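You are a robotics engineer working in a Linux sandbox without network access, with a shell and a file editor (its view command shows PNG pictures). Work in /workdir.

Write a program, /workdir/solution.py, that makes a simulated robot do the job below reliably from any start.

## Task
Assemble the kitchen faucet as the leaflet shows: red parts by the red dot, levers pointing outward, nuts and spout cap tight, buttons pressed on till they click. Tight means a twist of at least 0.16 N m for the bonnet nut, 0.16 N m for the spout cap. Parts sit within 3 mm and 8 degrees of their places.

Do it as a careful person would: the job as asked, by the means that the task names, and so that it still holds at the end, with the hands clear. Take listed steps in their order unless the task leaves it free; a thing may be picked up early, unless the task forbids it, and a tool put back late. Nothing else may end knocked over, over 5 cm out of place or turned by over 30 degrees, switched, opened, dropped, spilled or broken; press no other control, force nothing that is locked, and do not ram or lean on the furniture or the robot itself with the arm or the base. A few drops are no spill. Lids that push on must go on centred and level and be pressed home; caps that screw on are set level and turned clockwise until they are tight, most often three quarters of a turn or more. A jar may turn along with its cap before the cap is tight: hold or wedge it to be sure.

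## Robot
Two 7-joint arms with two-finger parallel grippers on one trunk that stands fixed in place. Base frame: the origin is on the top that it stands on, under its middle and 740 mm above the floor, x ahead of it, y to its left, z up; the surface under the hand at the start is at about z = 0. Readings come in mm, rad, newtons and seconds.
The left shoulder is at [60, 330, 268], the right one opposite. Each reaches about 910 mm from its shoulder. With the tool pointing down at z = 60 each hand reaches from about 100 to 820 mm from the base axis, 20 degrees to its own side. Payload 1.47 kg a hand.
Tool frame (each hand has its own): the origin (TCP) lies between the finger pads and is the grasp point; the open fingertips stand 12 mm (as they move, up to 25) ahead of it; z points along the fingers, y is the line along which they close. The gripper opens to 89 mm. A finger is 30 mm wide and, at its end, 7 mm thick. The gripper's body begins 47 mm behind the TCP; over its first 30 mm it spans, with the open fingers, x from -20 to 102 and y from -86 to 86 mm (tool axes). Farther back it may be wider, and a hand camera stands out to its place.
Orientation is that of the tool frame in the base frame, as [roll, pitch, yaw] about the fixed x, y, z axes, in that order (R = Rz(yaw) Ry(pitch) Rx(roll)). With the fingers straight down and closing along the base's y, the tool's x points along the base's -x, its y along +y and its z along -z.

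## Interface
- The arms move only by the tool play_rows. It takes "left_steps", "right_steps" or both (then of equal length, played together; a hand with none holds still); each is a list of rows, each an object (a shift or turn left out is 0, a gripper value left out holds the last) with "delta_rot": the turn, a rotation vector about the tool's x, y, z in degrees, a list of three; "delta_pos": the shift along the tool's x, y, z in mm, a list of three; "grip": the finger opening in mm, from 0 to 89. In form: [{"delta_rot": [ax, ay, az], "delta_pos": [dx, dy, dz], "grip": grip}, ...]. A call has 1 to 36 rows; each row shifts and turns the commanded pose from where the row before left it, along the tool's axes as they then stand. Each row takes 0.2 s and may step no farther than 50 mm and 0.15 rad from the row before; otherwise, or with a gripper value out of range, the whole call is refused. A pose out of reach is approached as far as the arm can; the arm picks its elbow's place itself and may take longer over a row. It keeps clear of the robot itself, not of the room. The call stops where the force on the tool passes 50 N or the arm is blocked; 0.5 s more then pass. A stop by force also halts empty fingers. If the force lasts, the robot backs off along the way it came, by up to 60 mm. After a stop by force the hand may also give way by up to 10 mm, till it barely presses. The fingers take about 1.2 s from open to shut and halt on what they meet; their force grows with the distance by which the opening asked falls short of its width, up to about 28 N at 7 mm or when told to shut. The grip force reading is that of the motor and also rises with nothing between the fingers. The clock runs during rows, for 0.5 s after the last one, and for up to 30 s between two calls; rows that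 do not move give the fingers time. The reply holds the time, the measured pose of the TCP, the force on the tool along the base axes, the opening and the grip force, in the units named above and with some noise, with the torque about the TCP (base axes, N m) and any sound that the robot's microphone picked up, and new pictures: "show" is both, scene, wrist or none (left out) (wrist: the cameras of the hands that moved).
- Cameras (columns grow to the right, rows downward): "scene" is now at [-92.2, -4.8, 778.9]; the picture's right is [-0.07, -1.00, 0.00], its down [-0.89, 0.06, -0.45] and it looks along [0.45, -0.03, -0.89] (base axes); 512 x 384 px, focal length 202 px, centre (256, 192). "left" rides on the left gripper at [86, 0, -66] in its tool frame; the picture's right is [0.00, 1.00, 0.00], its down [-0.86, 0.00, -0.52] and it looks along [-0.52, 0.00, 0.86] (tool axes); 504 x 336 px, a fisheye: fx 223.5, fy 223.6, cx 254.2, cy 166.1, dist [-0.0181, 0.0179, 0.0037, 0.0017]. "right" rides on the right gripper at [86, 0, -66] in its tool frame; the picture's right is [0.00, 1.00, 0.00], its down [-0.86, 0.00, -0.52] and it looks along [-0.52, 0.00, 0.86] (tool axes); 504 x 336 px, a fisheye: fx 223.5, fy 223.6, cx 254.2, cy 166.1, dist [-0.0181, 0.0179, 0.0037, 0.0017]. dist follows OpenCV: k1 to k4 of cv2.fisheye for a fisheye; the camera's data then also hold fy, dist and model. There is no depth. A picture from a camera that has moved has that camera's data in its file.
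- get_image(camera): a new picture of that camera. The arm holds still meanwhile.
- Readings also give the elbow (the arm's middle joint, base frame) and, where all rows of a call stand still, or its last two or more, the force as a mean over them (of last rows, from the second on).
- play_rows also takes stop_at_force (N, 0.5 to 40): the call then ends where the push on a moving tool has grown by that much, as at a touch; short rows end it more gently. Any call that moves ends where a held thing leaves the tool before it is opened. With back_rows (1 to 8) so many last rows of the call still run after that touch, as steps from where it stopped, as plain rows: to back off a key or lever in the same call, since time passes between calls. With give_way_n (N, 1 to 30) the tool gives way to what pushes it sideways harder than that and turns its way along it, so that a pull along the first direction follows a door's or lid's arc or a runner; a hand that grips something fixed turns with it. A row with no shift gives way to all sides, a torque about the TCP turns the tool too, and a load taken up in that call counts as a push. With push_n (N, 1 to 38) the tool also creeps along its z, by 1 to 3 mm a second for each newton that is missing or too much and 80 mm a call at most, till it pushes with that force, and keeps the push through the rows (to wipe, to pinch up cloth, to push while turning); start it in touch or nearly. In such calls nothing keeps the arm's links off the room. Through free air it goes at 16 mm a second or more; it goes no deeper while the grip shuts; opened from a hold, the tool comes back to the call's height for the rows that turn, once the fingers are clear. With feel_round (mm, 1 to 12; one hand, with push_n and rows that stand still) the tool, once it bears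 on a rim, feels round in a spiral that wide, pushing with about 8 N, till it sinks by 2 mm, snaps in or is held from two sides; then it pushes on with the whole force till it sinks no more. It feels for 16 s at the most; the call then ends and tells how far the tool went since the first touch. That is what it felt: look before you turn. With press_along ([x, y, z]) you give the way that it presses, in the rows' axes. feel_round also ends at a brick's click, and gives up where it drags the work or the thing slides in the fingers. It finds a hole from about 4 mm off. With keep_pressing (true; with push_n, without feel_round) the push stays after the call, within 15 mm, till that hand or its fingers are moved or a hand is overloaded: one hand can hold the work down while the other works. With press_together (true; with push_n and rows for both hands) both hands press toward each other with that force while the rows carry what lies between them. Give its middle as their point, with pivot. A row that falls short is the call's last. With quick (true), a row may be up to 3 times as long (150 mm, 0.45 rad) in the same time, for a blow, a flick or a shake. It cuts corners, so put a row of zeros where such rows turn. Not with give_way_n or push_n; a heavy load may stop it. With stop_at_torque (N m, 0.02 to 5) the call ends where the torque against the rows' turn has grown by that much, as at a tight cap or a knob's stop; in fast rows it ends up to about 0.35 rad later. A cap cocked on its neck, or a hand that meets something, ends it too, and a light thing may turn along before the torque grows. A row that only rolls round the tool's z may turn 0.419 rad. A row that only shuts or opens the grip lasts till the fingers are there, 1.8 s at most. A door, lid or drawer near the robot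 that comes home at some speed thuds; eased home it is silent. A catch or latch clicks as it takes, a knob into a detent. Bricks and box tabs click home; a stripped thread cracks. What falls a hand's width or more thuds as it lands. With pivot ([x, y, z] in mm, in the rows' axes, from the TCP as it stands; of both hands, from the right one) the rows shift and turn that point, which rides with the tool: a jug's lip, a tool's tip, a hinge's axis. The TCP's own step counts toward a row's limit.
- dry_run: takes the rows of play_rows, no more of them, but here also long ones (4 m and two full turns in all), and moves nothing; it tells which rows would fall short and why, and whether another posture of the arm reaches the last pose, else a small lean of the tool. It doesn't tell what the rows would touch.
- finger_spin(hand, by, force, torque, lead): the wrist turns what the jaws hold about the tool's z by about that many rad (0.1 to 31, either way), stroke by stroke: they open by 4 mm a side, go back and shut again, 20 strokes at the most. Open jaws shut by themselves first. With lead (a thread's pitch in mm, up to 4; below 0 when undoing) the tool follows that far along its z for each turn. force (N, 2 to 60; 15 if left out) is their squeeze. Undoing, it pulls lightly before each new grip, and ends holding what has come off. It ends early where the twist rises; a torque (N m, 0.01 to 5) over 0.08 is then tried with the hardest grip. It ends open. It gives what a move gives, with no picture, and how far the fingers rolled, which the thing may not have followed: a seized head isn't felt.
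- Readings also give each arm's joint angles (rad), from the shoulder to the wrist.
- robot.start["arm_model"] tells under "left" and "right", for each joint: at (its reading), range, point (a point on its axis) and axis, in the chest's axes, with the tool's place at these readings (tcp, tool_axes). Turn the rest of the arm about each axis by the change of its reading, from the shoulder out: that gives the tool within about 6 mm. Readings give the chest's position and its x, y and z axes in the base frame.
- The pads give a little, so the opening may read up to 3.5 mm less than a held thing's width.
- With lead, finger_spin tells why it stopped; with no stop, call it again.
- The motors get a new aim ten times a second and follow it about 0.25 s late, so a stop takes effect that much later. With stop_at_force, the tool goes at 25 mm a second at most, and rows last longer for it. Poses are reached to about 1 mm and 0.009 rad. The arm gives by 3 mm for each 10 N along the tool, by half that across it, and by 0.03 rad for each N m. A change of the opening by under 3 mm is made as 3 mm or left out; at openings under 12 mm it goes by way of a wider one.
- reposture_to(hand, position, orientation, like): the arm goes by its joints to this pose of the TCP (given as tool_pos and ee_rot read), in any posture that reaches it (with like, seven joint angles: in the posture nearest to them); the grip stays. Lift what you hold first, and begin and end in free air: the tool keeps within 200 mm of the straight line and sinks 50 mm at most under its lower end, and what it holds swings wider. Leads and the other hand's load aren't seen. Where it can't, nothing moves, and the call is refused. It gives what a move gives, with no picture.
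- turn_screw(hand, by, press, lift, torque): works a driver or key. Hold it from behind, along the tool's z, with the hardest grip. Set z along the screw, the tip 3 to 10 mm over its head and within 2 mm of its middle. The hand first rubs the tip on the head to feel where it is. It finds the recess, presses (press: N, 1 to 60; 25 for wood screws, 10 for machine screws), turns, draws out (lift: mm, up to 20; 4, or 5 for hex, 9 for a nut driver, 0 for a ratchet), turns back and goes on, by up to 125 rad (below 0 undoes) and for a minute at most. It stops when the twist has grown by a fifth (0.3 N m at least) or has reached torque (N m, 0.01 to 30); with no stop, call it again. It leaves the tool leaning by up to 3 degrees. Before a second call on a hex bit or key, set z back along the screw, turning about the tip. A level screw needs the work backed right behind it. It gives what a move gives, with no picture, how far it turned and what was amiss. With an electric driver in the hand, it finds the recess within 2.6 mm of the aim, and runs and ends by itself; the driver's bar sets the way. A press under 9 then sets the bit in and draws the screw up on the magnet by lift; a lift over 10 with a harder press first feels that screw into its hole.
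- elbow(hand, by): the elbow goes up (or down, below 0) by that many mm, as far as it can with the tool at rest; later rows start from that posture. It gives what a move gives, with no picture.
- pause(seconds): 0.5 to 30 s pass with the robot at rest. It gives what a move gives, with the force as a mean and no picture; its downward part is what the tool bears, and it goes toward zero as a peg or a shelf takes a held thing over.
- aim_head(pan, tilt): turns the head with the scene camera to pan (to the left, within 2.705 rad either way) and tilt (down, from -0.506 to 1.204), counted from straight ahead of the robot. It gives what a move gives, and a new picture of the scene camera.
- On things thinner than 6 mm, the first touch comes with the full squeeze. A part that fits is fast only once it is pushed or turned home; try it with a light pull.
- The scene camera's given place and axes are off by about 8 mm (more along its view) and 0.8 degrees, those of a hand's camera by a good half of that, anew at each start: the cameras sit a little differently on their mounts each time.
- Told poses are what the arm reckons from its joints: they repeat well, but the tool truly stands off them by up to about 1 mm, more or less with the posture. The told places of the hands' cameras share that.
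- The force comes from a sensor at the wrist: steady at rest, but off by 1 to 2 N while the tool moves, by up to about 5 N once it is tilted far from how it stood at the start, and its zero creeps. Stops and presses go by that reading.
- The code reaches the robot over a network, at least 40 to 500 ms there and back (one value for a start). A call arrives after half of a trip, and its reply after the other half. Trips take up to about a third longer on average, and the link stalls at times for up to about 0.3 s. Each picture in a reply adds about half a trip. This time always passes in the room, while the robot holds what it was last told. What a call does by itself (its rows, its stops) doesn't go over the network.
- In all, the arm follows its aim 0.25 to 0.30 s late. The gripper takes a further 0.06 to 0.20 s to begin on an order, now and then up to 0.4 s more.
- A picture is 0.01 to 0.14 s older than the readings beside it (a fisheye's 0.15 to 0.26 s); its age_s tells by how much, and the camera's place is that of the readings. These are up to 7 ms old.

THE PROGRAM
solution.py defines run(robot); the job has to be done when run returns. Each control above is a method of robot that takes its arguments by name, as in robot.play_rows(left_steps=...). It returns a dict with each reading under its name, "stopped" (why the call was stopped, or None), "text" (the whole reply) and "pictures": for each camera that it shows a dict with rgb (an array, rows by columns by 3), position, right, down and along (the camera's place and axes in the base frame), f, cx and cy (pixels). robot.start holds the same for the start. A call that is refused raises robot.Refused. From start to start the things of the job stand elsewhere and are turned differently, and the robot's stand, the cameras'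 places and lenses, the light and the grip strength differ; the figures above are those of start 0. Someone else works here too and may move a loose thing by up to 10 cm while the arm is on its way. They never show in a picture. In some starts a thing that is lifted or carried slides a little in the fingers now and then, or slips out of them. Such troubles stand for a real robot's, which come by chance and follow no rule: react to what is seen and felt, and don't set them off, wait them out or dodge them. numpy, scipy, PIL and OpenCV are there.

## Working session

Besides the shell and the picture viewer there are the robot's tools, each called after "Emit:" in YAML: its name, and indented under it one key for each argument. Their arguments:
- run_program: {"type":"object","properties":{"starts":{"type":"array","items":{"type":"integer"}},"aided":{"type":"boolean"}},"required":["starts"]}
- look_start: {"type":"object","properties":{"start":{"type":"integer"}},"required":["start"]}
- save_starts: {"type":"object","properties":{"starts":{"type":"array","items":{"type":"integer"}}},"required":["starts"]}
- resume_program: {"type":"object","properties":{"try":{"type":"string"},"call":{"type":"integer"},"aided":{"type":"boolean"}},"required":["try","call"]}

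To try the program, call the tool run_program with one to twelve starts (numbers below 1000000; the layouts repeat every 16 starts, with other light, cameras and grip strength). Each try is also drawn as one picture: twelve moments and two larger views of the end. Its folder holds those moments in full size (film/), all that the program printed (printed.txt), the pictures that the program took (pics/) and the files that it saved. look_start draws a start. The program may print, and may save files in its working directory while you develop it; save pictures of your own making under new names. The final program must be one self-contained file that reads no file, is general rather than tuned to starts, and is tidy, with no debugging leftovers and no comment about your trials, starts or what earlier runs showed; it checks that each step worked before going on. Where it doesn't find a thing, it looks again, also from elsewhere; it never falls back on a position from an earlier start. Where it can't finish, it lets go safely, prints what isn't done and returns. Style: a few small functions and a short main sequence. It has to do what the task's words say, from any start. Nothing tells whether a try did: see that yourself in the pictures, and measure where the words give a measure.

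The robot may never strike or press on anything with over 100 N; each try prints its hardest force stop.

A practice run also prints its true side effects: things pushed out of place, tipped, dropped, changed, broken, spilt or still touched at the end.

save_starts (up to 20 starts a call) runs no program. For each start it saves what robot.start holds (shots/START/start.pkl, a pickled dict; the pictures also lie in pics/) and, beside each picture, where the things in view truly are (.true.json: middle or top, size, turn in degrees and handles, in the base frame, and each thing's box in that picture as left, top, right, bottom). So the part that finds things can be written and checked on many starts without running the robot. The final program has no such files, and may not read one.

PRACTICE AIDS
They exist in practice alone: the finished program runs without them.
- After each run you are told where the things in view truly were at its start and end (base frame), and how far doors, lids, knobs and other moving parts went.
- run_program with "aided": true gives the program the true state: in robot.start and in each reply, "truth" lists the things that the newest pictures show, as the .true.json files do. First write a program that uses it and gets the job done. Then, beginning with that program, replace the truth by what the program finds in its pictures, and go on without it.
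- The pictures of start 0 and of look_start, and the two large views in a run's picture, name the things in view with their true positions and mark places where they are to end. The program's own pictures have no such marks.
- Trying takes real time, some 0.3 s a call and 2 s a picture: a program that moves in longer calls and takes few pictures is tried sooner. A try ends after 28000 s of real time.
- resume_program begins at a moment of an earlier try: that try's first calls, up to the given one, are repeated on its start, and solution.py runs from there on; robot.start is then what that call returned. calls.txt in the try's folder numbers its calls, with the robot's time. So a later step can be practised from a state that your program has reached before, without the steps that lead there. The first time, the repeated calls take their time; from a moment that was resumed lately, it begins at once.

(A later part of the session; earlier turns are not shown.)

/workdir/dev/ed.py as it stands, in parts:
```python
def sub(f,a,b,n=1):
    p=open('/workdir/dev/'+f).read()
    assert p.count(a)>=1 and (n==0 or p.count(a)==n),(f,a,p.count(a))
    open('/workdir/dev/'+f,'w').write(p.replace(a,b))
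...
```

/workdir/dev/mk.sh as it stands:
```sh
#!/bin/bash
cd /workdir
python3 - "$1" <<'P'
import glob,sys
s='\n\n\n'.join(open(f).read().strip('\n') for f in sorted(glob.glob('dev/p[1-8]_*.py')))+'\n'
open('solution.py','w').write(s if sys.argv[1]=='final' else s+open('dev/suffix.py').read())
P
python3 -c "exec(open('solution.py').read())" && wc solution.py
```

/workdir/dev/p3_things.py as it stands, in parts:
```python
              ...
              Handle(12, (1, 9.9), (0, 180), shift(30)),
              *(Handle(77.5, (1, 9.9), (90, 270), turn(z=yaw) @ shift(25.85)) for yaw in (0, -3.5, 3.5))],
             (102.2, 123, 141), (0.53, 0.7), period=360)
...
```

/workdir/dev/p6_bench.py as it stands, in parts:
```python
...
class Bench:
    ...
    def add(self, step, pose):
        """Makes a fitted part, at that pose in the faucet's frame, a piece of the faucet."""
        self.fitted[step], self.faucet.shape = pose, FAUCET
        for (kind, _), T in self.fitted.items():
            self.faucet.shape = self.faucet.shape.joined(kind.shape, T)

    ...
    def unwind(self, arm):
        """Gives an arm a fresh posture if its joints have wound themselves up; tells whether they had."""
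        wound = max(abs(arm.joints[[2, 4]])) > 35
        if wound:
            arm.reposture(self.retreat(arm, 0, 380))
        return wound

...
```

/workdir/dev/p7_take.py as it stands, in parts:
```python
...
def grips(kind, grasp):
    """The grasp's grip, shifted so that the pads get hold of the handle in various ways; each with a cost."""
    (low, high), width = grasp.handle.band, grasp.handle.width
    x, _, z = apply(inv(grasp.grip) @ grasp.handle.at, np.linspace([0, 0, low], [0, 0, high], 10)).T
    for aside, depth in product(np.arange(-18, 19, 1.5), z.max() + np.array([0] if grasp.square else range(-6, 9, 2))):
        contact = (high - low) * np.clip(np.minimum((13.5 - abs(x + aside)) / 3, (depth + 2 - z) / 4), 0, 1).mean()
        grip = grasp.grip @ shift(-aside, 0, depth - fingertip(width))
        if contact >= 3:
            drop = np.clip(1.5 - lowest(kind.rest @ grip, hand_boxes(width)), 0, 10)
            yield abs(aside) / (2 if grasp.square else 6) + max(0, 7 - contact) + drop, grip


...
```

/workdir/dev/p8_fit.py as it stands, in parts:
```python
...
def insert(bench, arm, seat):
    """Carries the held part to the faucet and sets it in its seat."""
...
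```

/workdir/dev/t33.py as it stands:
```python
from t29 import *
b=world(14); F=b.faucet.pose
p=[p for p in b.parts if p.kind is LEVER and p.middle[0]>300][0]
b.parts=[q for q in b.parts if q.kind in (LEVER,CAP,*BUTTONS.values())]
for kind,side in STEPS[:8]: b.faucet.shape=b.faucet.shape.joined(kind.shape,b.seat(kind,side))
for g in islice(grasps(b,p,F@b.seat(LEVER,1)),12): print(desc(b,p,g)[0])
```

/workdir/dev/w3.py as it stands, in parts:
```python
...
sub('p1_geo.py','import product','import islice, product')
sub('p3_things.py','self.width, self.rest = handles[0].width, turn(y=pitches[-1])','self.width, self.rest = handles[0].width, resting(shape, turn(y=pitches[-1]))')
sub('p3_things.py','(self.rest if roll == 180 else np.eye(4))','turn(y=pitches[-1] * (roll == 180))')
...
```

```bash
cd /workdir/dev; cat > /tmp/e.py <<'E'
import sys; sys.path.insert(0,'/workdir/dev')
from ed import *
sub('p3_things.py',"for yaw in (0, -3.5, 3.5)","for yaw in (0, -6, 6)")
sub('p7_take.py',"np.clip(np.minimum((13.5 - abs(x + aside)) / 3, (depth + 2 - z) / 4), 0, 1).mean()","np.clip(np.minimum(13 - abs(x + aside), depth + 2 - z) / 4, 0, 1).mean()")
E
python3 /tmp/e.py; ./mk.sh; python3 t33.py; python3 t29.py q 3 10 12 | grep -E "^[0-9]|bell|cartr|lever"
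```

```text
 1590  9602 75379 solution.py
lever [333.  -7.] sq=False h=4 left r=427 lean=0 roll=53 strain=2.0 room=3.5 open=9 off=[-9.  25.8 19.6] low=3.0
lever [333.  -7.] sq=False h=4 right r=415 lean=0 roll=310 strain=2.1 room=3.5 open=9 off=[-9.  25.8 19.6] low=3.0
lever [333.  -7.] sq=False h=4 left r=426 lean=10 roll=54 strain=3.0 room=5.8 open=12 off=[-6.6 25.8 21.5] low=1.1
lever [333.  -7.] sq=False h=4 right r=415 lean=10 roll=310 strain=3.1 room=5.8 open=12 off=[-6.6 25.8 21.5] low=1.1
3:
   red cartridge [188. 190.] sq=False h=0 left r=195 lean=20 roll=223 strain=2.4 room=9.0 open=18 off=[15.1  0.  66.3] low=38.6 [0.3s]
   bell [91. 50.] sq=True h=0 right r=389 lean=0 roll=141 strain=7.1 room=4.9 open=18 off=[-10.5  -0.   38. ] low=15.0 [0.9s]
   OBSTACLE for spout: lever [283.  -1.   8.]
   lever [283.  -1.] sq=False h=0 left r=400 lean=50 roll=211 strain=6.5 room=9.0 open=18 off=[-15.6   0.   30.4] low=3.5 [17.3s]
10:
   red cartridge [ 324. -130.] sq=True h=0 left r=532 lean=0 roll=103 strain=1.3 room=2.7 open=9 off=[-10.5   0.   62.6] low=37.5 [0.3s]
   lever [294.  27.] sq=True h=0 right r=440 lean=0 roll=296 strain=1.7 room=1.7 open=9 off=[-9.  -0.  27.2] low=2.0 [0.7s]
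   lever [438. 288.] sq=False h=4 left r=381 lean=38 roll=195 strain=3.9 room=5.5 open=12 off=[  2.8 -25.8  19.1] low=1.4 [4.0s]
12:
   blue cartridge [148. 179.] sq=False h=0 left r=181 lean=20 roll=148 strain=4.2 room=9.0 open=18 off=[15.1  0.  66.3] low=38.6 [0.3s]
   bell [ 181. -169.] sq=False h=0 right r=205 lean=10 roll=187 strain=3.0 room=9.0 open=18 off=[ 4.2 -0.  43.8] low=18.5 [0.4s]
   OBSTACLE for spout: lever [ 184. -306.    8.]
   lever [ 184. -306.] sq=False h=0 right r=125 lean=30 roll=316 strain=9.9 room=9.0 open=18 off=[-14.8   0.   30.9] low=4.6 [1.2s]
   lever [ 290. -595.] sq=True h=0 right r=371 lean=0 roll=109 strain=0.6 room=9.0 open=18 off=[-1.5  0.  27.2] low=2.0 [0.3s]
```

Emit:
run_program:
  starts: [11,14,1,2,10,7]
  aided: true

```text
start 11: the program ran to its end; ended at 1899 s after 763 calls; force stops 0; side effects: none; picture: runs/026_start11/film.png
truly, at the start (base frame, mm): hot cartridge middle [296.0, -75.0, 30.0], turned 113.0 degrees; bell cover middle [277.0, 57.0, 20.0], turned 13.0 degrees; lever handle middle [216.0, -83.0, 8.0], turned -101.0 degrees; cold cartridge middle [523.0, 288.0, 30.0], turned -135.0 degrees; bell cover middle [189.0, 268.0, 20.0], turned -112.0 degrees; lever handle middle [279.0, -281.0, 8.0], turned -94.0 degrees; spray diverter middle [498.0, 20.0, 14.0], turned 136.0 degrees; bearing ring middle [259.0, 378.0, 5.0], turned -118.0 degrees; swivel spout middle [443.0, -435.0, 22.0], turned -132.0 degrees; bonnet nut middle [135.0, 92.0, 8.0], turned 135.0 degrees; hot button middle [144.0, -229.0, 6.0], turned -49.0 degrees; bonnet nut middle [239.0, 186.0, 8.0], turned 179.0 degrees; cold button middle [300.0, -25.0, 6.0], turned 59.0 degrees; spout cap middle [345.0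, -286.0, 16.0], turned 168.0 degrees
truly, at the end (base frame, mm): bell cover middle [400.0, 52.0, 82.0], turned 12.0 degrees; lever handle middle [401.0, -178.0, 110.0], turned -90.0 degrees; bell cover middle [400.0, -151.0, 82.0], turned -170.0 degrees; lever handle middle [401.0, 78.0, 110.0], turned 90.0 degrees; bearing ring middle [401.0, -50.0, 67.0], turned -163.0 degrees; swivel spout middle [330.0, -48.0, 114.0], turned -93.0 degrees; hot button middle [400.0, 52.0, 125.0], turned -64.0 degrees; cold button middle [400.0, -152.0, 125.0], turned -36.0 degrees; spout cap middle [400.0, -50.0, 128.0], turned -44.0 degrees
#277 the bell has slipped out
#458 the spout has slipped out
#763 cpu 557 mem 374 calls 763

start 14: the program ran to its end; ended at 1665 s after 739 calls; force stops 0; side effects: none; picture: runs/026_start14/film.png
truly, at the start (base frame, mm): hot cartridge middle [488.0, 244.0, 30.0], turned -19.0 degrees; bell cover middle [322.0, 295.0, 20.0], turned 63.0 degrees; lever handle middle [145.0, -45.0, 8.0], turned 147.0 degrees; cold cartridge middle [387.0, 229.0, 30.0], turned -94.0 degrees; bell cover middle [238.0, 15.0, 20.0], turned -77.0 degrees; lever handle middle [334.0, -8.0, 8.0], turned -82.0 degrees; spray diverter middle [302.0, 124.0, 14.0], turned 23.0 degrees; bearing ring middle [89.0, 106.0, 5.0], turned -21.0 degrees; swivel spout middle [503.0, -328.0, 43.0], turned -131.0 degrees; bonnet nut middle [191.0, 234.0, 8.0], turned 140.0 degrees; hot button middle [264.0, -275.0, 6.0], turned 74.0 degrees; bonnet nut middle [200.0, 311.0, 8.0], turned 60.0 degrees; cold button middle [241.0, -328.0, 6.0], turned -143.0 degrees; spout cap middle [318.0, -225.0, 16.0], turned -104.0 degrees; leaflet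 middle [617.0, -15.0, 133.0], turned -86.0 degrees
truly, at the end (base frame, mm): bell cover middle [401.0, -103.0, 82.0], turned 18.0 degrees; lever handle middle [401.0, 128.0, 110.0], turned 89.0 degrees; cold cartridge middle [400.0, -102.0, 93.0], turned -90.0 degrees; bell cover middle [400.0, 102.0, 82.0], turned -32.0 degrees; lever handle middle [400.0, -128.0, 110.0], turned -90.0 degrees; bearing ring middle [401.0, 0.0, 67.0], turned 8.0 degrees; swivel spout middle [330.0, 1.0, 114.0], turned -92.0 degrees; cold button middle [400.0, -102.0, 125.0], turned -18.0 degrees; spout cap middle [400.0, 0.0, 128.0], turned 1.0 degrees
#739 cpu 547 mem 354 calls 739

start 1: the program ran to its end; ended at 1182 s after 599 calls; force stops 0; side effects: none; picture: runs/026_start1/film.png
truly, at the start (base frame, mm): hot cartridge middle [310.0, -158.0, 30.0], turned -86.0 degrees; bell cover middle [242.0, 310.0, 20.0], turned -61.0 degrees; cold cartridge middle [246.0, 204.0, 30.0], turned -160.0 degrees; bell cover middle [205.0, -16.0, 20.0], turned 155.0 degrees; lever handle middle [312.0, -409.0, 8.0], turned -81.0 degrees; spray diverter middle [302.0, 197.0, 14.0], turned -35.0 degrees; bearing ring middle [343.0, 318.0, 5.0], turned 97.0 degrees; swivel spout middle [509.0, -385.0, 24.0], turned 174.0 degrees; bonnet nut middle [224.0, 112.0, 8.0], turned 129.0 degrees; hot button middle [132.0, -192.0, 6.0], turned -57.0 degrees; bonnet nut middle [67.0, 103.0, 8.0], turned -165.0 degrees; cold button middle [254.0, -146.0, 6.0], turned -179.0 degrees; spout cap middle [286.0, -259.0, 16.0], turned -167.0 degrees; leaflet middle [602.0, 8.0, 133.0], turned -81.0 degrees
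truly, at the end (base frame, mm): hot cartridge middle [400.0, 52.0, 93.0], turned -91.0 degrees; bell cover middle [401.0, -153.0, 82.0], turned -121.0 degrees; lever handle middle [400.0, -179.0, 110.0], turned -89.0 degrees; cold cartridge middle [400.0, -152.0, 93.0], turned -90.0 degrees; bell cover middle [400.0, 52.0, 82.0], turned 140.0 degrees; lever handle middle [400.0, 79.0, 110.0], turned 90.0 degrees; bearing ring middle [401.0, -51.0, 67.0], turned 53.0 degrees; swivel spout middle [330.0, -48.0, 114.0], turned -92.0 degrees; hot button middle [400.0, 52.0, 125.0], turned -72.0 degrees; cold button middle [400.0, -152.0, 125.0], turned -179.0 degrees; spout cap middle [400.0, -50.0, 128.0], turned -45.0 degrees
#599 cpu 158 mem 358 calls 599

start 2: the program ran to its end; ended at 1712 s after 854 calls; force stops 0; side effects: none; picture: runs/026_start2/film.png
truly, at the start (base frame, mm): hot cartridge middle [137.0, 124.0, 30.0], turned -140.0 degrees; bell cover middle [127.0, -88.0, 20.0], turned -140.0 degrees; lever handle middle [103.0, -453.0, 8.0], turned -140.0 degrees; cold cartridge middle [334.0, 67.0, 30.0], turned -176.0 degrees; bell cover middle [307.0, 170.0, 20.0], turned -58.0 degrees; lever handle middle [496.0, -304.0, 8.0], turned 101.0 degrees; spray diverter middle [271.0, 51.0, 14.0], turned 156.0 degrees; bearing ring middle [314.0, 262.0, 5.0], turned 26.0 degrees; swivel spout middle [343.0, -517.0, 25.0], turned -43.0 degrees; bonnet nut middle [208.0, -133.0, 8.0], turned -27.0 degrees; hot button middle [161.0, -310.0, 6.0], turned -57.0 degrees; bonnet nut middle [189.0, -11.0, 8.0], turned -3.0 degrees; cold button middle [239.0, -341.0, 6.0], turned 51.0 degrees; spout cap middle [326.0, -162.0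, 16.0], turned 157.0 degrees; leaflet middle [659.0, -184.0, 133.0], turned -90.0 degrees
truly, at the end (base frame, mm): hot cartridge middle [400.0, -48.0, 93.0], turned -90.0 degrees; bell cover middle [400.0, -252.0, 82.0], turned 160.0 degrees; lever handle middle [400.0, -278.0, 110.0], turned -90.0 degrees; cold cartridge middle [400.0, -252.0, 93.0], turned -91.0 degrees; bell cover middle [401.0, -48.0, 82.0], turned -58.0 degrees; lever handle middle [400.0, -21.0, 110.0], turned 90.0 degrees; bearing ring middle [401.0, -150.0, 67.0], turned -19.0 degrees; swivel spout middle [330.0, -149.0, 114.0], turned -92.0 degrees; hot button middle [400.0, -48.0, 125.0], turned -57.0 degrees; cold button middle [400.0, -252.0, 125.0], turned 67.0 degrees; spout cap middle [400.0, -150.0, 128.0], turned 33.0 degrees
#854 cpu 298 mem 346 calls 854

start 10: the program ran to its end; ended at 1578 s after 637 calls; force stops 0; side effects: none; picture: runs/026_start10/film.png
truly, at the start (base frame, mm): hot cartridge middle [323.0, -130.0, 30.0], turned 80.0 degrees; bell cover middle [309.0, -55.0, 20.0], turned 62.0 degrees; lever handle middle [294.0, 27.0, 8.0], turned -174.0 degrees; cold cartridge middle [418.0, 144.0, 30.0], turned -128.0 degrees; bell cover middle [553.0, 231.0, 20.0], turned 38.0 degrees; lever handle middle [330.0, -372.0, 8.0], turned 5.0 degrees; spray diverter middle [177.0, 181.0, 14.0], turned -94.0 degrees; bearing ring middle [248.0, 318.0, 5.0], turned -69.0 degrees; swivel spout middle [345.0, -363.0, 24.0], turned 155.0 degrees; bonnet nut middle [251.0, 135.0, 8.0], turned -90.0 degrees; hot button middle [262.0, -393.0, 6.0], turned 153.0 degrees; bonnet nut middle [325.0, 222.0, 8.0], turned 151.0 degrees;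 cold button middle [249.0, -284.0, 6.0], turned -117.0 degrees; spout cap middle [296.0, -185.0, 16.0], turned 158.0 degrees; leaflet middle [639.0, -115.0, 133.0], turned -91.0 degrees
truly, at the end (base frame, mm): hot cartridge middle [400.0, 52.0, 93.0], turned 90.0 degrees; bell cover middle [400.0, 52.0, 82.0], turned -179.0 degrees; lever handle middle [401.0, 79.0, 110.0], turned 89.0 degrees; cold cartridge middle [400.0, -152.0, 93.0], turned -89.0 degrees; bell cover middle [401.0, -152.0, 82.0], turned -7.0 degrees; lever handle middle [401.0, -179.0, 110.0], turned -89.0 degrees; bearing ring middle [401.0, -50.0, 67.0], turned -124.0 degrees; swivel spout middle [330.0, -48.0, 114.0], turned -92.0 degrees; hot button middle [400.0, 52.0, 125.0], turned -162.0 degrees; cold button middle [400.0, -152.0, 125.0], turned -117.0 degrees; spout cap middle [400.0, -50.0, 128.0], turned -36.0 degrees
#637 cpu 181 mem 363 calls 637

start 7: the program ran to its end; ended at 1972 s after 840 calls; force stops 0; side effects: none; picture: runs/026_start7/film.png
truly, at the start (base frame, mm): hot cartridge middle [332.0, 229.0, 30.0], turned -174.0 degrees; bell cover middle [587.0, 56.0, 20.0], turned -42.0 degrees; lever handle middle [298.0, -136.0, 8.0], turned 16.0 degrees; cold cartridge middle [328.0, -192.0, 30.0], turned 174.0 degrees; bell cover middle [327.0, 83.0, 20.0], turned 125.0 degrees; lever handle middle [136.0, -543.0, 8.0], turned 61.0 degrees; spray diverter middle [209.0, -94.0, 14.0], turned -171.0 degrees; bearing ring middle [228.0, 232.0, 5.0], turned -13.0 degrees; swivel spout middle [352.0, -511.0, 24.0], turned 171.0 degrees; bonnet nut middle [214.0, -14.0, 8.0], turned -122.0 degrees; hot button middle [299.0, -293.0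, 6.0], turned -120.0 degrees; bonnet nut middle [189.0, 165.0, 8.0], turned -134.0 degrees; cold button middle [197.0, -149.0, 6.0], turned -83.0 degrees; spout cap middle [193.0, -237.0, 16.0], turned -6.0 degrees; leaflet middle [615.0, -252.0, 133.0], turned -90.0 degrees
truly, at the end (base frame, mm): hot cartridge middle [400.0, -48.0, 93.0], turned 90.0 degrees; bell cover middle [400.0, -252.0, 82.0], turned -82.0 degrees; lever handle middle [400.0, -21.0, 110.0], turned 89.0 degrees; bell cover middle [400.0, -48.0, 82.0], turned 122.0 degrees; lever handle middle [401.0, -278.0, 110.0], turned -89.0 degrees; bearing ring middle [401.0, -150.0, 67.0], turned -39.0 degrees; swivel spout middle [330.0, -148.0, 114.0], turned -92.0 degrees; cold button middle [400.0, -252.0, 125.0], turned -98.0 degrees; spout cap middle [400.0, -150.0, 128.0], turned 102.0 degrees
#569 the fingers have no proper hold on the lever
#621 the lever has slipped out
#646 the lever has slipped out
#726 the lever has slipped out
#840 cpu 739 mem 350 calls 840
```

```bash
cd /workdir/runs
grep -H -E "swivelled|SPOUT" 026*/log.txt | sed -E 's/= inspect.*SPOUT/SPOUT/' | cut -c1-200; grep -H "^!!" 026*/log.txt | cut -c1-200; grep -c "= unwind.*True" 026*/log.txt
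```

```text
026_start1/log.txt:    swivelled [('swivel spout', [328.0, -50.0, 111.0], -90.0, 4), ('spout cap', [286.0, -259.0, 16.0], -167.0, 0)]
026_start1/log.txt:  SPOUT truth [330.0, -48.0, 114.0] yaw -92.0 tilt 0 err [-330.   48. -114.]
026_start10/log.txt:    swivelled [('swivel spout', [328.0, -51.0, 111.0], -89.0, 4), ('spout cap', [296.0, -185.0, 16.0], 158.0, 0)]
026_start10/log.txt:  SPOUT truth [330.0, -48.0, 114.0] yaw -92.0 tilt 0 err [-330.   48. -114.]
026_start11/log.txt:    swivelled [('swivel spout', [328.0, -50.0, 111.0], -90.0, 4), ('spout cap', [345.0, -286.0, 16.0], 168.0, 0)]
026_start11/log.txt:  SPOUT truth [330.0, -48.0, 114.0] yaw -93.0 tilt 0 err [-330.   48. -114.]
026_start14/log.txt:    swivelled [('swivel spout', [328.0, -1.0, 111.0], -89.0, 4), ('spout cap', [318.0, -225.0, 16.0], -104.0, 0)]
026_start14/log.txt:  SPOUT truth [330.0, 1.0, 114.0] yaw -92.0 tilt 0 err [-330.   -1. -114.]
026_start2/log.txt:    swivelled [('swivel spout', [328.0, -151.0, 111.0], -89.0, 4), ('spout cap', [242.0, 115.0, 16.0], -74.0, 0)]
026_start2/log.txt:  SPOUT truth [330.0, -149.0, 114.0] yaw -92.0 tilt 0 err [-330.  149. -114.]
026_start7/log.txt:    swivelled [('swivel spout', [328.0, -151.0, 111.0], -89.0, 4), ('spout cap', [236.0, -26.0, 16.0], 24.0, 0)]
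026_start7/log.txt:  SPOUT truth [330.0, -148.0, 114.0] yaw -92.0 tilt 0 err [-330.  148. -114.]
026_start1/log.txt:!! cpu 158 mem 358 calls 599
026_start10/log.txt:!! cpu 181 mem 363 calls 637
026_start11/log.txt:!! the bell has slipped out
026_start11/log.txt:!! the spout has slipped out
026_start11/log.txt:!! cpu 557 mem 374 calls 763
026_start14/log.txt:!! cpu 547 mem 354 calls 739
026_start2/log.txt:!! cpu 298 mem 346 calls 854
026_start7/log.txt:!! the fingers have no proper hold on the lever
026_start7/log.txt:!! the lever has slipped out
026_start7/log.txt:!! the lever has slipped out
026_start7/log.txt:!! the lever has slipped out
026_start7/log.txt:!! cpu 739 mem 350 calls 840
026_start1/log.txt:6
026_start10/log.txt:6
026_start11/log.txt:9
026_start14/log.txt:6
026_start2/log.txt:8
026_start7/log.txt:8
```

View /workdir/runs/026_start7/film.png

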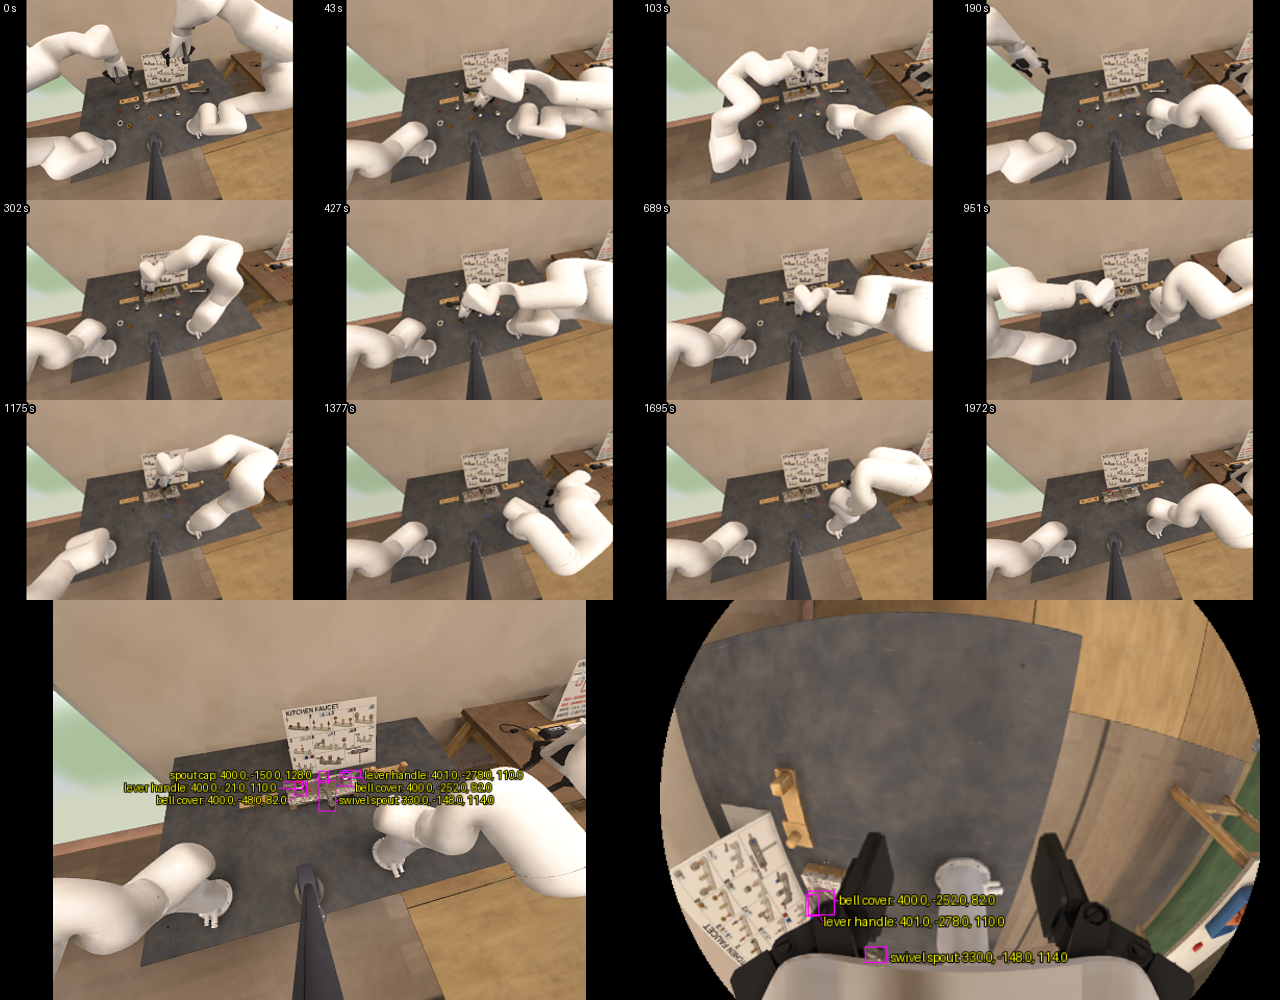

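```bash
cd /workdir/runs; for s in 1 10 14; do grep -E "swivel_spout|= inspect.*spout at" 026_start$s/log.txt | cut -c1-230; done
```

```text
  = inspect [0.3s] off seat [-0.6 -0.2 -0.7  0.   2.9 -1.4] merit 0.63 spout at [327.5 -48.3 109.2] yaw 179 lean 3 truth [328.0, -48.0, 111.0] yaw -91.0 tilt 3 err [-0.5 -0.3 -1.8]
#372 t=766 R persist>swivel_spout>travel 16  p=[244.5 -55.6 190.5] yaw=3 F=[-0.4 -0.3  0.6] Tz=0.01 g=79.7 
#373 t=768 R persist>swivel_spout>move 8 {'stop_at_force': 8} p=[243.5 -56.6 150.5] yaw=3 F=[-0.5 -0.4  0.7] Tz=0.0 g=79.7 
#374 t=770 R persist>swivel_spout>grip 1  p=[243.2 -56.8 151. ] yaw=2 F=[-0.7  0.   0.7] Tz=0.01 g=24.5 
#375 t=772 R persist>swivel_spout>grip 1  p=[243.2 -56.8 150.9] yaw=2 F=[-0.7 -0.3  0.5] Tz=0.01 g=59.5 
#376 t=772 R persist>swivel_spout>move 1  p=[243.9 -56.8 190.9] yaw=3 F=[-0.5 -0.5  0.3] Tz=0.0 g=59.5 
  = swivel_spout [0.0s] None
  = inspect [0.3s] off seat [-0.8  0.7 -0.3 -0.   3.4  0.1] merit 0.63 spout at [327.6 -50.6 109.1] yaw -180 lean 3 truth [328.0, -50.0, 111.0] yaw -90.0 tilt 4 err [-0.4 -0.6 -1.9]
#392 t=1001 R persist>swivel_spout>travel 15  p=[244.9 -57.7 190.6] yaw=3 F=[0.4 0.2 0. ] Tz=0.0 g=79.7 
#393 t=1003 R persist>swivel_spout>move 8 {'stop_at_force': 8} p=[244.4 -56.9 150.9] yaw=2 F=[0.  0.4 0.1] Tz=0.0 g=79.7 
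#394 t=1006 R persist>swivel_spout>grip 1  p=[244.6 -56.8 151.2] yaw=2 F=[0.2 0.5 0.3] Tz=0.0 g=25.0 
#395 t=1007 R persist>swivel_spout>grip 1  p=[244.5 -56.8 151.1] yaw=2 F=[ 0.2  0.1 -0.1] Tz=0.0 g=59.5 
#396 t=1009 R persist>swivel_spout>move 1  p=[244.6 -57.1 191.1] yaw=2 F=[0.6 0.4 0.1] Tz=-0.01 g=59.5 
  = swivel_spout [0.0s] None
  = inspect [0.3s] off seat [-0.5  0.5 -1.2 -0.   3.2  0.1] merit 0.57 spout at [327.9   0.1 108.4] yaw -180 lean 3 truth [328.0, 0.0, 111.0] yaw -90.0 tilt 4 err [-0.1  0.1 -2.6]
#444 t=971 R persist>swivel_spout>travel 16  p=[245.2  -6.6 190.2] yaw=2 F=[ 0.2  0.  -0.3] Tz=0.03 g=79.7 
#445 t=973 R persist>swivel_spout>move 8 {'stop_at_force': 8} p=[244.1  -6.3 151.4] yaw=2 F=[ 0.1 -0.3 -0.5] Tz=0.04 g=79.7 
#446 t=975 R persist>swivel_spout>grip 1  p=[244.1  -6.3 151.5] yaw=2 F=[ 0.2  0.1 -0.4] Tz=0.04 g=25.2 
#447 t=976 R persist>swivel_spout>grip 1  p=[244.1  -6.3 151.4] yaw=3 F=[ 0.2 -0.2 -0.3] Tz=0.03 g=60.5 
#448 t=977 R persist>swivel_spout>move 1  p=[244.5  -7.2 190.4] yaw=2 F=[ 0.  -0.5 -0.2] Tz=0.03 g=60.5 
  = swivel_spout [0.0s] None
```

```bash
cd /workdir/runs; awk '/FIT lever/{f=1} f' 026_start7/log.txt | grep -E "^(  =|      |!!|====|>>)|squeeze|lift |put_down" | grep -v -E "unwind.*False|find_fix" | cut -c1-250 | head -110
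```

```text
======== FIT lever after call 557
  = obstacle [0.2s] None
  = unwind [0.0s] True left
  = approach [0.2s] left square True handle 0 open 44 polar [-39.5 334.9  27.2  -0.    0.  264.5] part in tool [ 0.   0.  27.2] lean 0
  = sight [0.2s] lever at [305.4  94.2   7.7] yaw -120 lean 0 truth [306.0, 94.0, 8.0] yaw -120.0 tilt 0 err [-0.6  0.2 -0.3] merit 0.75
#569 t=1247 L close_on>squeeze>grip 1  p=[318.3 116.9  27. ] yaw=45 F=[-0.4  0.   0.1] Tz=0.0 g=11.6 
!! the fingers have no proper hold on the lever
======== FIT lever after call 571
  = search [73.9s] lever [145.4 -65.8] [465.4 254.2] views 4
      83 [0.69, 1.0] lever at [340.7 180.4   7.7] yaw -122 lean 0 truth [341.0, 181.0, 8.0] yaw -122.0 tilt 0 err [-0.3 -0.6 -0.3]
      83 [0.69, 1.0] lever at [340.7 180.4   7.7] yaw -122 lean 0 truth [341.0, 181.0, 8.0] yaw -122.0 tilt 0 err [-0.3 -0.6 -0.3]
      79 [0.66, 1.0] lever at [341.5 181.1   4.4] yaw -122 lean 174 truth [341.0, 181.0, 8.0] yaw -122.0 tilt 0 err [ 0.5  0.1 -3.6]
      79 [0.66, 1.0] lever at [341.5 181.1   4.5] yaw -122 lean 176 truth [341.0, 181.0, 8.0] yaw -122.0 tilt 0 err [ 0.5  0.1 -3.5]
  = obstacle [0.1s] None
  = approach [0.2s] left square True handle 0 open 44 polar [-23.4 321.   27.2  -0.    0.  246.2] part in tool [ 0.   0.  27.2] lean 0
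  = sight [0.2s] lever at [340.5 180.7   7.7] yaw -122 lean 0 truth [341.0, 181.0, 8.0] yaw -122.0 tilt 0 err [-0.5 -0.3 -0.3] merit 0.76
#590 t=1314 L close_on>squeeze>grip 1  p=[354.9 201.3  27.3] yaw=43 F=[-0.3 -0.1  0.5] Tz=0.01 g=25.6 
#591 t=1315 L persist>fit>lift 4  p=[355.  201.6  72.9] yaw=43 F=[-0.6 -0.2 -0.5] Tz=0.0 g=25.6 
  = check_hold [0.1s] held [ 0.3  0.  27.7] lean 0.1 moved [ 0.4 -0.1  0.  -0.  -0.1 -0.8] merit 0.61 lever at [340.8 179.6  52.8] yaw -123 lean 1 truth [342.0, 180.0, 53.0] yaw -124.0 tilt 0 err [-1.2 -0.4 -0.2]
  = check_hold [0.1s] held [ 0.4  0.  27.7] lean 0.2 moved [-0.1  0.   0.  -0.  -0.1 -0.6] merit 0.46 lever at [398.  -23.5 147.8] yaw 89 lean 1 truth [399.0, -23.0, 149.0] yaw 89.0 tilt 0 err [-1.  -0.5 -1.2]
  = check_hold [0.1s] held [ 0.5  0.  27.7] lean 0.2 moved [-0.1  0.   0.  -0.  -0.  -0.1] merit 0.49 lever at [399.3 -22.4 149.3] yaw 90 lean 0 truth [400.0, -22.0, 150.0] yaw 90.0 tilt 1 err [-0.7 -0.4 -0.7]
  = aim [0.4s] goal [399.2 -47.6 130. ] part [399.  -48.2 102.3]
  = lower [0.0s] True above goal [-0.5  1.8 -1.2]
  = inspect [0.2s] off seat [ 0.6  0.6 -0.1  0.   4.2 -1.1] merit 0.53 lever at [399.1 -21.7 107.9] yaw 89 lean 4 truth [399.0, -21.0, 109.0] yaw 90.0 tilt 5 err [ 0.1 -0.7 -1.1]
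  = fit [75.4s] 
>> fitted: lever
======== FIT lever after call 604
  = obstacle [0.1s] None
  = unwind [0.0s] True right
  = approach [0.2s] right square True handle 0 open 44 polar [-75.1 244.9  27.2   0.    0.  120.9] part in tool [ 0.   0.  27.2] lean 0
  = sight [0.2s] lever at [ 135.5 -543.8    7.7] yaw 61 lean 0 truth [136.0, -543.0, 8.0] yaw 61.0 tilt 0 err [-0.5 -0.8 -0.3] merit 0.75
#617 t=1371 R close_on>squeeze>grip 1  p=[ 123.4 -566.    27.7] yaw=-134 F=[ 0.  -0.6  0.3] Tz=-0.01 g=25.6 
#618 t=1373 R persist>fit>lift 4  p=[ 123.5 -566.    73.1] yaw=-134 F=[ 0.  -0.5 -0.9] Tz=-0.01 g=25.6 
  = check_hold [0.1s] held [-0.8 -0.  27.4] lean 0.0 moved [ 0.3 -0.1  0.  -0.  -0.  -0.3] merit 0.60 lever at [ 136.4 -543.4   52.8] yaw 61 lean 0 truth [137.0, -543.0, 53.0] yaw 61.0 tilt 0 err [-0.6 -0.4 -0.2]
!! the lever has slipped out
======== FIT lever after call 623
  = search [46.8s] lever [ -23.9 -703.3] [ 296.1 -383.3] views 4
      101 [0.79, 1.0] lever at [ 180.6 -603.     7.7] yaw 67 lean 0 truth [181.0, -602.0, 8.0] yaw 66.0 tilt 0 err [-0.4 -1.  -0.3]
      101 [0.79, 1.0] lever at [ 180.6 -603.     7.7] yaw 67 lean 0 truth [181.0, -602.0, 8.0] yaw 66.0 tilt 0 err [-0.4 -1.  -0.3]
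      96 [0.74, 1.0] lever at [ 180.5 -603.     7.1] yaw 67 lean 179 truth [181.0, -602.0, 8.0] yaw 66.0 tilt 0 err [-0.5 -1.  -0.9]
      95 [0.74, 1.0] lever at [ 180.4 -603.     6.9] yaw 67 lean 179 truth [181.0, -602.0, 8.0] yaw 66.0 tilt 0 err [-0.6 -1.  -1.1]
  = obstacle [0.1s] None
  = unwind [0.0s] True right
  = approach [0.2s] right square True handle 0 open 44 polar [-69.6 316.6  27.2   0.    0.  121.3] part in tool [ 0.   0.  27.2] lean 0
  = sight [0.1s] lever at [ 180.9 -603.     7.7] yaw 66 lean 0 truth [181.0, -602.0, 8.0] yaw 66.0 tilt 0 err [-0.1 -1.  -0.3] merit 0.75
#645 t=1452 R close_on>squeeze>grip 1  p=[ 170.5 -626.4   26.6] yaw=-129 F=[ 0.1 -0.3  0.3] Tz=0.0 g=25.6 
#646 t=1454 R persist>fit>lift 4  p=[ 170.8 -626.4   71.5] yaw=-129 F=[-0.1 -0.5 -0.3] Tz=-0.01 g=12.0 stopped in row 4 (right hand): the held thing left the tool; the commanded pose is now the measured one
!! the lever has slipped out
======== FIT lever after call 648
  = search [53.0s] lever [  21.  -762.9] [ 341.  -442.9] views 4
      102 [0.74, 1.0] lever at [ 172.3 -608.5    6.4] yaw 65 lean 178 truth [173.0, -607.0, 8.0] yaw 65.0 tilt 0 err [-0.7 -1.5 -1.6]
      101 [0.76, 1.0] lever at [ 172.  -608.     7.7] yaw 66 lean 0 truth [173.0, -607.0, 8.0] yaw 65.0 tilt 0 err [-1.  -1.  -0.3]
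      101 [0.76, 1.0] lever at [ 172.  -608.     7.7] yaw 66 lean 0 truth [173.0, -607.0, 8.0] yaw 65.0 tilt 0 err [-1.  -1.  -0.3]
      97 [0.74, 1.0] lever at [ 172.4 -608.3    7.2] yaw 65 lean 179 truth [173.0, -607.0, 8.0] yaw 65.0 tilt 0 err [-0.6 -1.3 -0.8]
  = obstacle [3.3s] None
  = unwind [0.0s] True right
  = approach [3.3s] right square False handle 0 open 44 polar [-71.8 325.9  31.    8.4  36.6 166.1] part in tool [ 3.4 -0.  17.4] lean 140
  = sight [0.7s] lever at [ 173.2 -606.1    4.3] yaw 64 lean 175 truth [173.0, -607.0, 8.0] yaw 65.0 tilt 0 err [ 0.2  0.9 -3.7] merit 0.56
#670 t=1532 R close_on>squeeze>grip 1  p=[ 163.6 -636.2   31. ] yaw=-88 F=[-0.8 -0.9  0. ] Tz=-0.11 g=26.0 
#671 t=1533 R persist>fit>lift 4  p=[ 165.8 -649.7   71.1] yaw=-88 F=[-0.9 -0.8 -0.9] Tz=-0.1 g=26.0 
  = check_hold [0.1s] held [ 2.7 -0.  18.3] lean 140.1 moved [ 0.3 -0.1 -0.3 -0.1  0.1 -0.1] merit 0.45 lever at [ 174.8 -619.4   44.1] yaw 64 lean 174 truth [175.0, -621.0, 48.0] yaw 65.0 tilt 0 err [-0.2  1.6 -3.9]
  = fit [60.7s] 
#674 t=1543 R let_go>put_down>travel 36  p=[ 283.6 -492.8  104.3] yaw=30 F=[-0.9 -0.6 -2. ] Tz=-0.01 g=26.0 
#675 t=1546 R let_go>put_down>move 14 {'stop_at_force': 5} p=[ 284.2 -491.9   63.2] yaw=30 F=[-0.5 -0.2 -1.6] Tz=-0.01 g=26.0 
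  = put_down [0.2s] lever at [ 301.7 -466.9   35.4] yaw 104 lean 80 truth [300.0, -468.0, 37.0] yaw 113.0 tilt 95 err [ 1.7  1.1 -1.6] foot -1.7 polar [-36.  276.3  63.   55.  -24.1 246.3]
======== FIT lever after call 677
  = search [71.7s] lever [ 141.7 -626.9] [ 461.7 -306.9] views 4
      104 [0.76, 1.0] lever at [ 269.7 -471.7    6.8] yaw 83 lean 176 truth [270.0, -471.0, 7.0] yaw 83.0 tilt 175 err [-0.3 -0.7 -0.2]
      104 [0.76, 1.0] lever at [ 269.4 -471.7    6.7] yaw 83 lean 174 truth [270.0, -471.0, 7.0] yaw 83.0 tilt 175 err [-0.6 -0.7 -0.3]
      102 [0.75, 1.0] lever at [ 269.4 -470.9    7.7] yaw 83 lean 0 truth [270.0, -471.0, 7.0] yaw 83.0 tilt 175 err [-0.6  0.1  0.7]
      102 [0.75, 1.0] lever at [ 269.4 -470.9    7.7] yaw 83 lean 0 truth [270.0, -471.0, 7.0] yaw 83.0 tilt 175 err [-0.6  0.1  0.7]
  = obstacle [2.6s] None
  = approach [2.6s] right square False handle 0 open 44 polar [-42.  261.7  29.4  55.8 -11.9 261.3] part in tool [-3.  -0.  19.5] lean 120
  = sight [0.7s] lever at [ 269.1 -471.8    6.3] yaw 84 lean 174 truth [270.0, -471.0, 7.0] yaw 83.0 tilt 175 err [-0.9 -0.8 -0.7] merit 0.64
#696 t=1616 R close_on>squeeze>grip 1  p=[ 254.6 -504.9   29.9] yaw=43 F=[-1.3 -0.6 -1.2] Tz=-0.02 g=26.0 
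#697 t=1618 R persist>fit>lift 4  p=[ 238.1 -517.7   64.5] yaw=43 F=[-1.1 -0.5 -2.3] Tz=-0.05 g=26.0 
  = check_hold [0.2s] held [-3.1  0.  19.6] lean 120.0 moved [ 0.   0.  -0.1  0.3  0.3  0.3] merit 0.69 lever at [ 252.6 -484.2   40.6] yaw 83 lean 175 truth [254.0, -483.0, 41.0] yaw 82.0 tilt 175 err [-1.4 -1.2 -0.4]
  = fit [78.1s] 
#700 t=1626 R let_go>put_down>travel 29  p=[ 277.  -542.4   96.9] yaw=-54 F=[-0.7  0.1  0.3] Tz=-0.07 g=26.0 
#701 t=1630 R let_go>put_down>move 14 {'stop_at_force': 5} p=[ 277.8 -542.8   58.8] yaw=-54 F=[-0.6 -0.3  0. ] Tz=-0.08 g=26.0 stopped in row 14 (right hand): the force on the tool changed by as much as was asked; the commanded pose now lies on the r
  = put_down [0.2s] lever at [ 275.6 -508.    33.1] yaw 52 lean 72 truth [276.0, -508.0, 32.0] yaw 53.0 tilt 72 err [-0.4 -0.   1.1] foot 1.1 polar [-44.4 304.5  58.9   8.9  47.4 170.1]
======== FIT lever after call 703
  = search [72.8s] lever [ 115.6 -668. ] [ 435.6 -348. ] views 4
      108 [0.77, 1.0] lever at [ 304.  -521.8    7.7] yaw 83 lean 0 truth [305.0, -521.0, 8.0] yaw 83.0 tilt 0 err [-1.  -0.8 -0.3]
      108 [0.77, 1.0] lever at [ 304.  -521.8    7.7] yaw 83 lean 0 truth [305.0, -521.0, 8.0] yaw 83.0 tilt 0 err [-1.  -0.8 -0.3]
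      102 [0.74, 1.0] lever at [ 304.1 -521.9    7.4] yaw 83 lean 179 truth [305.0, -521.0, 8.0] yaw 83.0 tilt 0 err [-0.9 -0.9 -0.6]
      92 [0.71, 1.0] lever at [ 304.1 -522.2    5.1] yaw 83 lean 175 truth [305.0, -521.0, 8.0] yaw 83.0 tilt 0 err [-0.9 -1.2 -2.9]
  = obstacle [0.1s] None
  = approach [0.2s] right square True handle 0 open 44 polar [-42.1 324.5  27.2   0.    0.  110. ] part in tool [ 0.   0.  27.2] lean 0
  = sight [0.2s] lever at [ 304.5 -521.8    7.7] yaw 82 lean 0 truth [305.0, -521.0, 8.0] yaw 83.0 tilt 0 err [-0.5 -0.8 -0.3] merit 0.74
#722 t=1700 R close_on>squeeze>grip 1  p=[ 302.4 -547.5   26.9] yaw=-113 F=[-0.2 -0.1  0.5] Tz=-0.01 g=25.6 
#723 t=1701 R persist>fit>lift 4  p=[ 301.3 -546.8   72. ] yaw=-113 F=[-0.7  0.1 -0.9] Tz=-0.01 g=25.6 
  = check_hold [0.1s] held [-1.  -0.  26.8] lean 0.0 moved [ 0.5 -0.1  0.  -0.  -0.  -0.1] merit 0.56 lever at [ 304.8 -520.9   52.5] yaw 82 lean 0 truth [305.0, -520.0, 53.0] yaw 84.0 tilt 0 err [-0.2 -0.9 -0.5]
!! the lever has slipped out
======== FIT lever after call 728
  = search [53.1s] lever [ 229.8 -486.9] [ 549.8 -166.9] views 4
      106 [0.79, 1.0] lever at [ 428.2 -338.5    7.7] yaw 32 lean 0 truth [430.0, -338.0, 8.0] yaw 32.0 tilt 0 err [-1.8 -0.5 -0.3]
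      106 [0.79, 1.0] lever at [ 428.2 -338.5    7.7] yaw 32 lean 0 truth [430.0, -338.0, 8.0] yaw 32.0 tilt 0 err [-1.8 -0.5 -0.3]
      97 [0.74, 1.0] lever at [ 428.2 -338.7    5.4] yaw 32 lean 178 truth [430.0, -338.0, 8.0] yaw 32.0 tilt 0 err [-1.8 -0.7 -2.6]
      95 [0.73, 1.0] lever at [ 428.3 -338.8    5.9] yaw 32 lean 178 truth [430.0, -338.0, 8.0] yaw 32.0 tilt 0 err [-1.7 -0.8 -2.1]
  = obstacle [1.3s] None
  = approach [1.4s] right square False handle 4 open 89 polar [ -1.7 369.6  19.6   0.    0.  117.4] part in tool [ 0.  25.8 19.6] lean 0
  = sight [0.2s] lever at [ 428.2 -338.2    7.7] yaw 31 lean 0 truth [430.0, -338.0, 8.0] yaw 32.0 tilt 0 err [-1.8 -0.2 -0.3] merit 0.67
#747 t=1777 R close_on>squeeze>grip 1  p=[ 430.4 -340.    21.2] yaw=-65 F=[-0.2  0.3  0.4] Tz=0.0 g=78.8 
#748 t=1779 R persist>fit>lift 4  p=[ 430.4 -339.4   65.3] yaw=-65 F=[-0.2 -0.1 -0.8] Tz=-0.02 g=78.8 
  = check_hold [0.2s] held [-0.7 26.  20.9] lean 0.1 moved [-0.   0.6  0.1  0.1 -0.   0.2] merit 0.60 lever at [ 428.5 -336.9   52.2] yaw 31 lean 0 truth [430.0, -337.0, 52.0] yaw 31.0 tilt 0 err [-1.5  0.1  0.2]
  = fit [56.4s] 
#751 t=1783 R let_go>put_down>travel 12  p=[ 305.3 -469.8   61.6] yaw=-6 F=[-0.6  0.2 -1.5] Tz=-0.01 g=78.8 
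#752 t=1787 R let_go>put_down>move 15 {'stop_at_force': 5} p=[ 305.9 -469.4   21.4] yaw=-6 F=[-0.4  0.1  0.6] Tz=0.0 g=78.8 stopped in row 15 (right hand): the force on the tool changed by as much as was asked; the commanded pose now lies on the row'
  = put_down [0.1s] lever at [ 302.  -469.9    8.2] yaw 90 lean 0 truth [304.0, -470.0, 8.0] yaw 90.0 tilt 1 err [-2.   0.1  0.2] foot 0.5 polar [-29.7 282.6  21.4  -0.4  -0.1 203.3]
```

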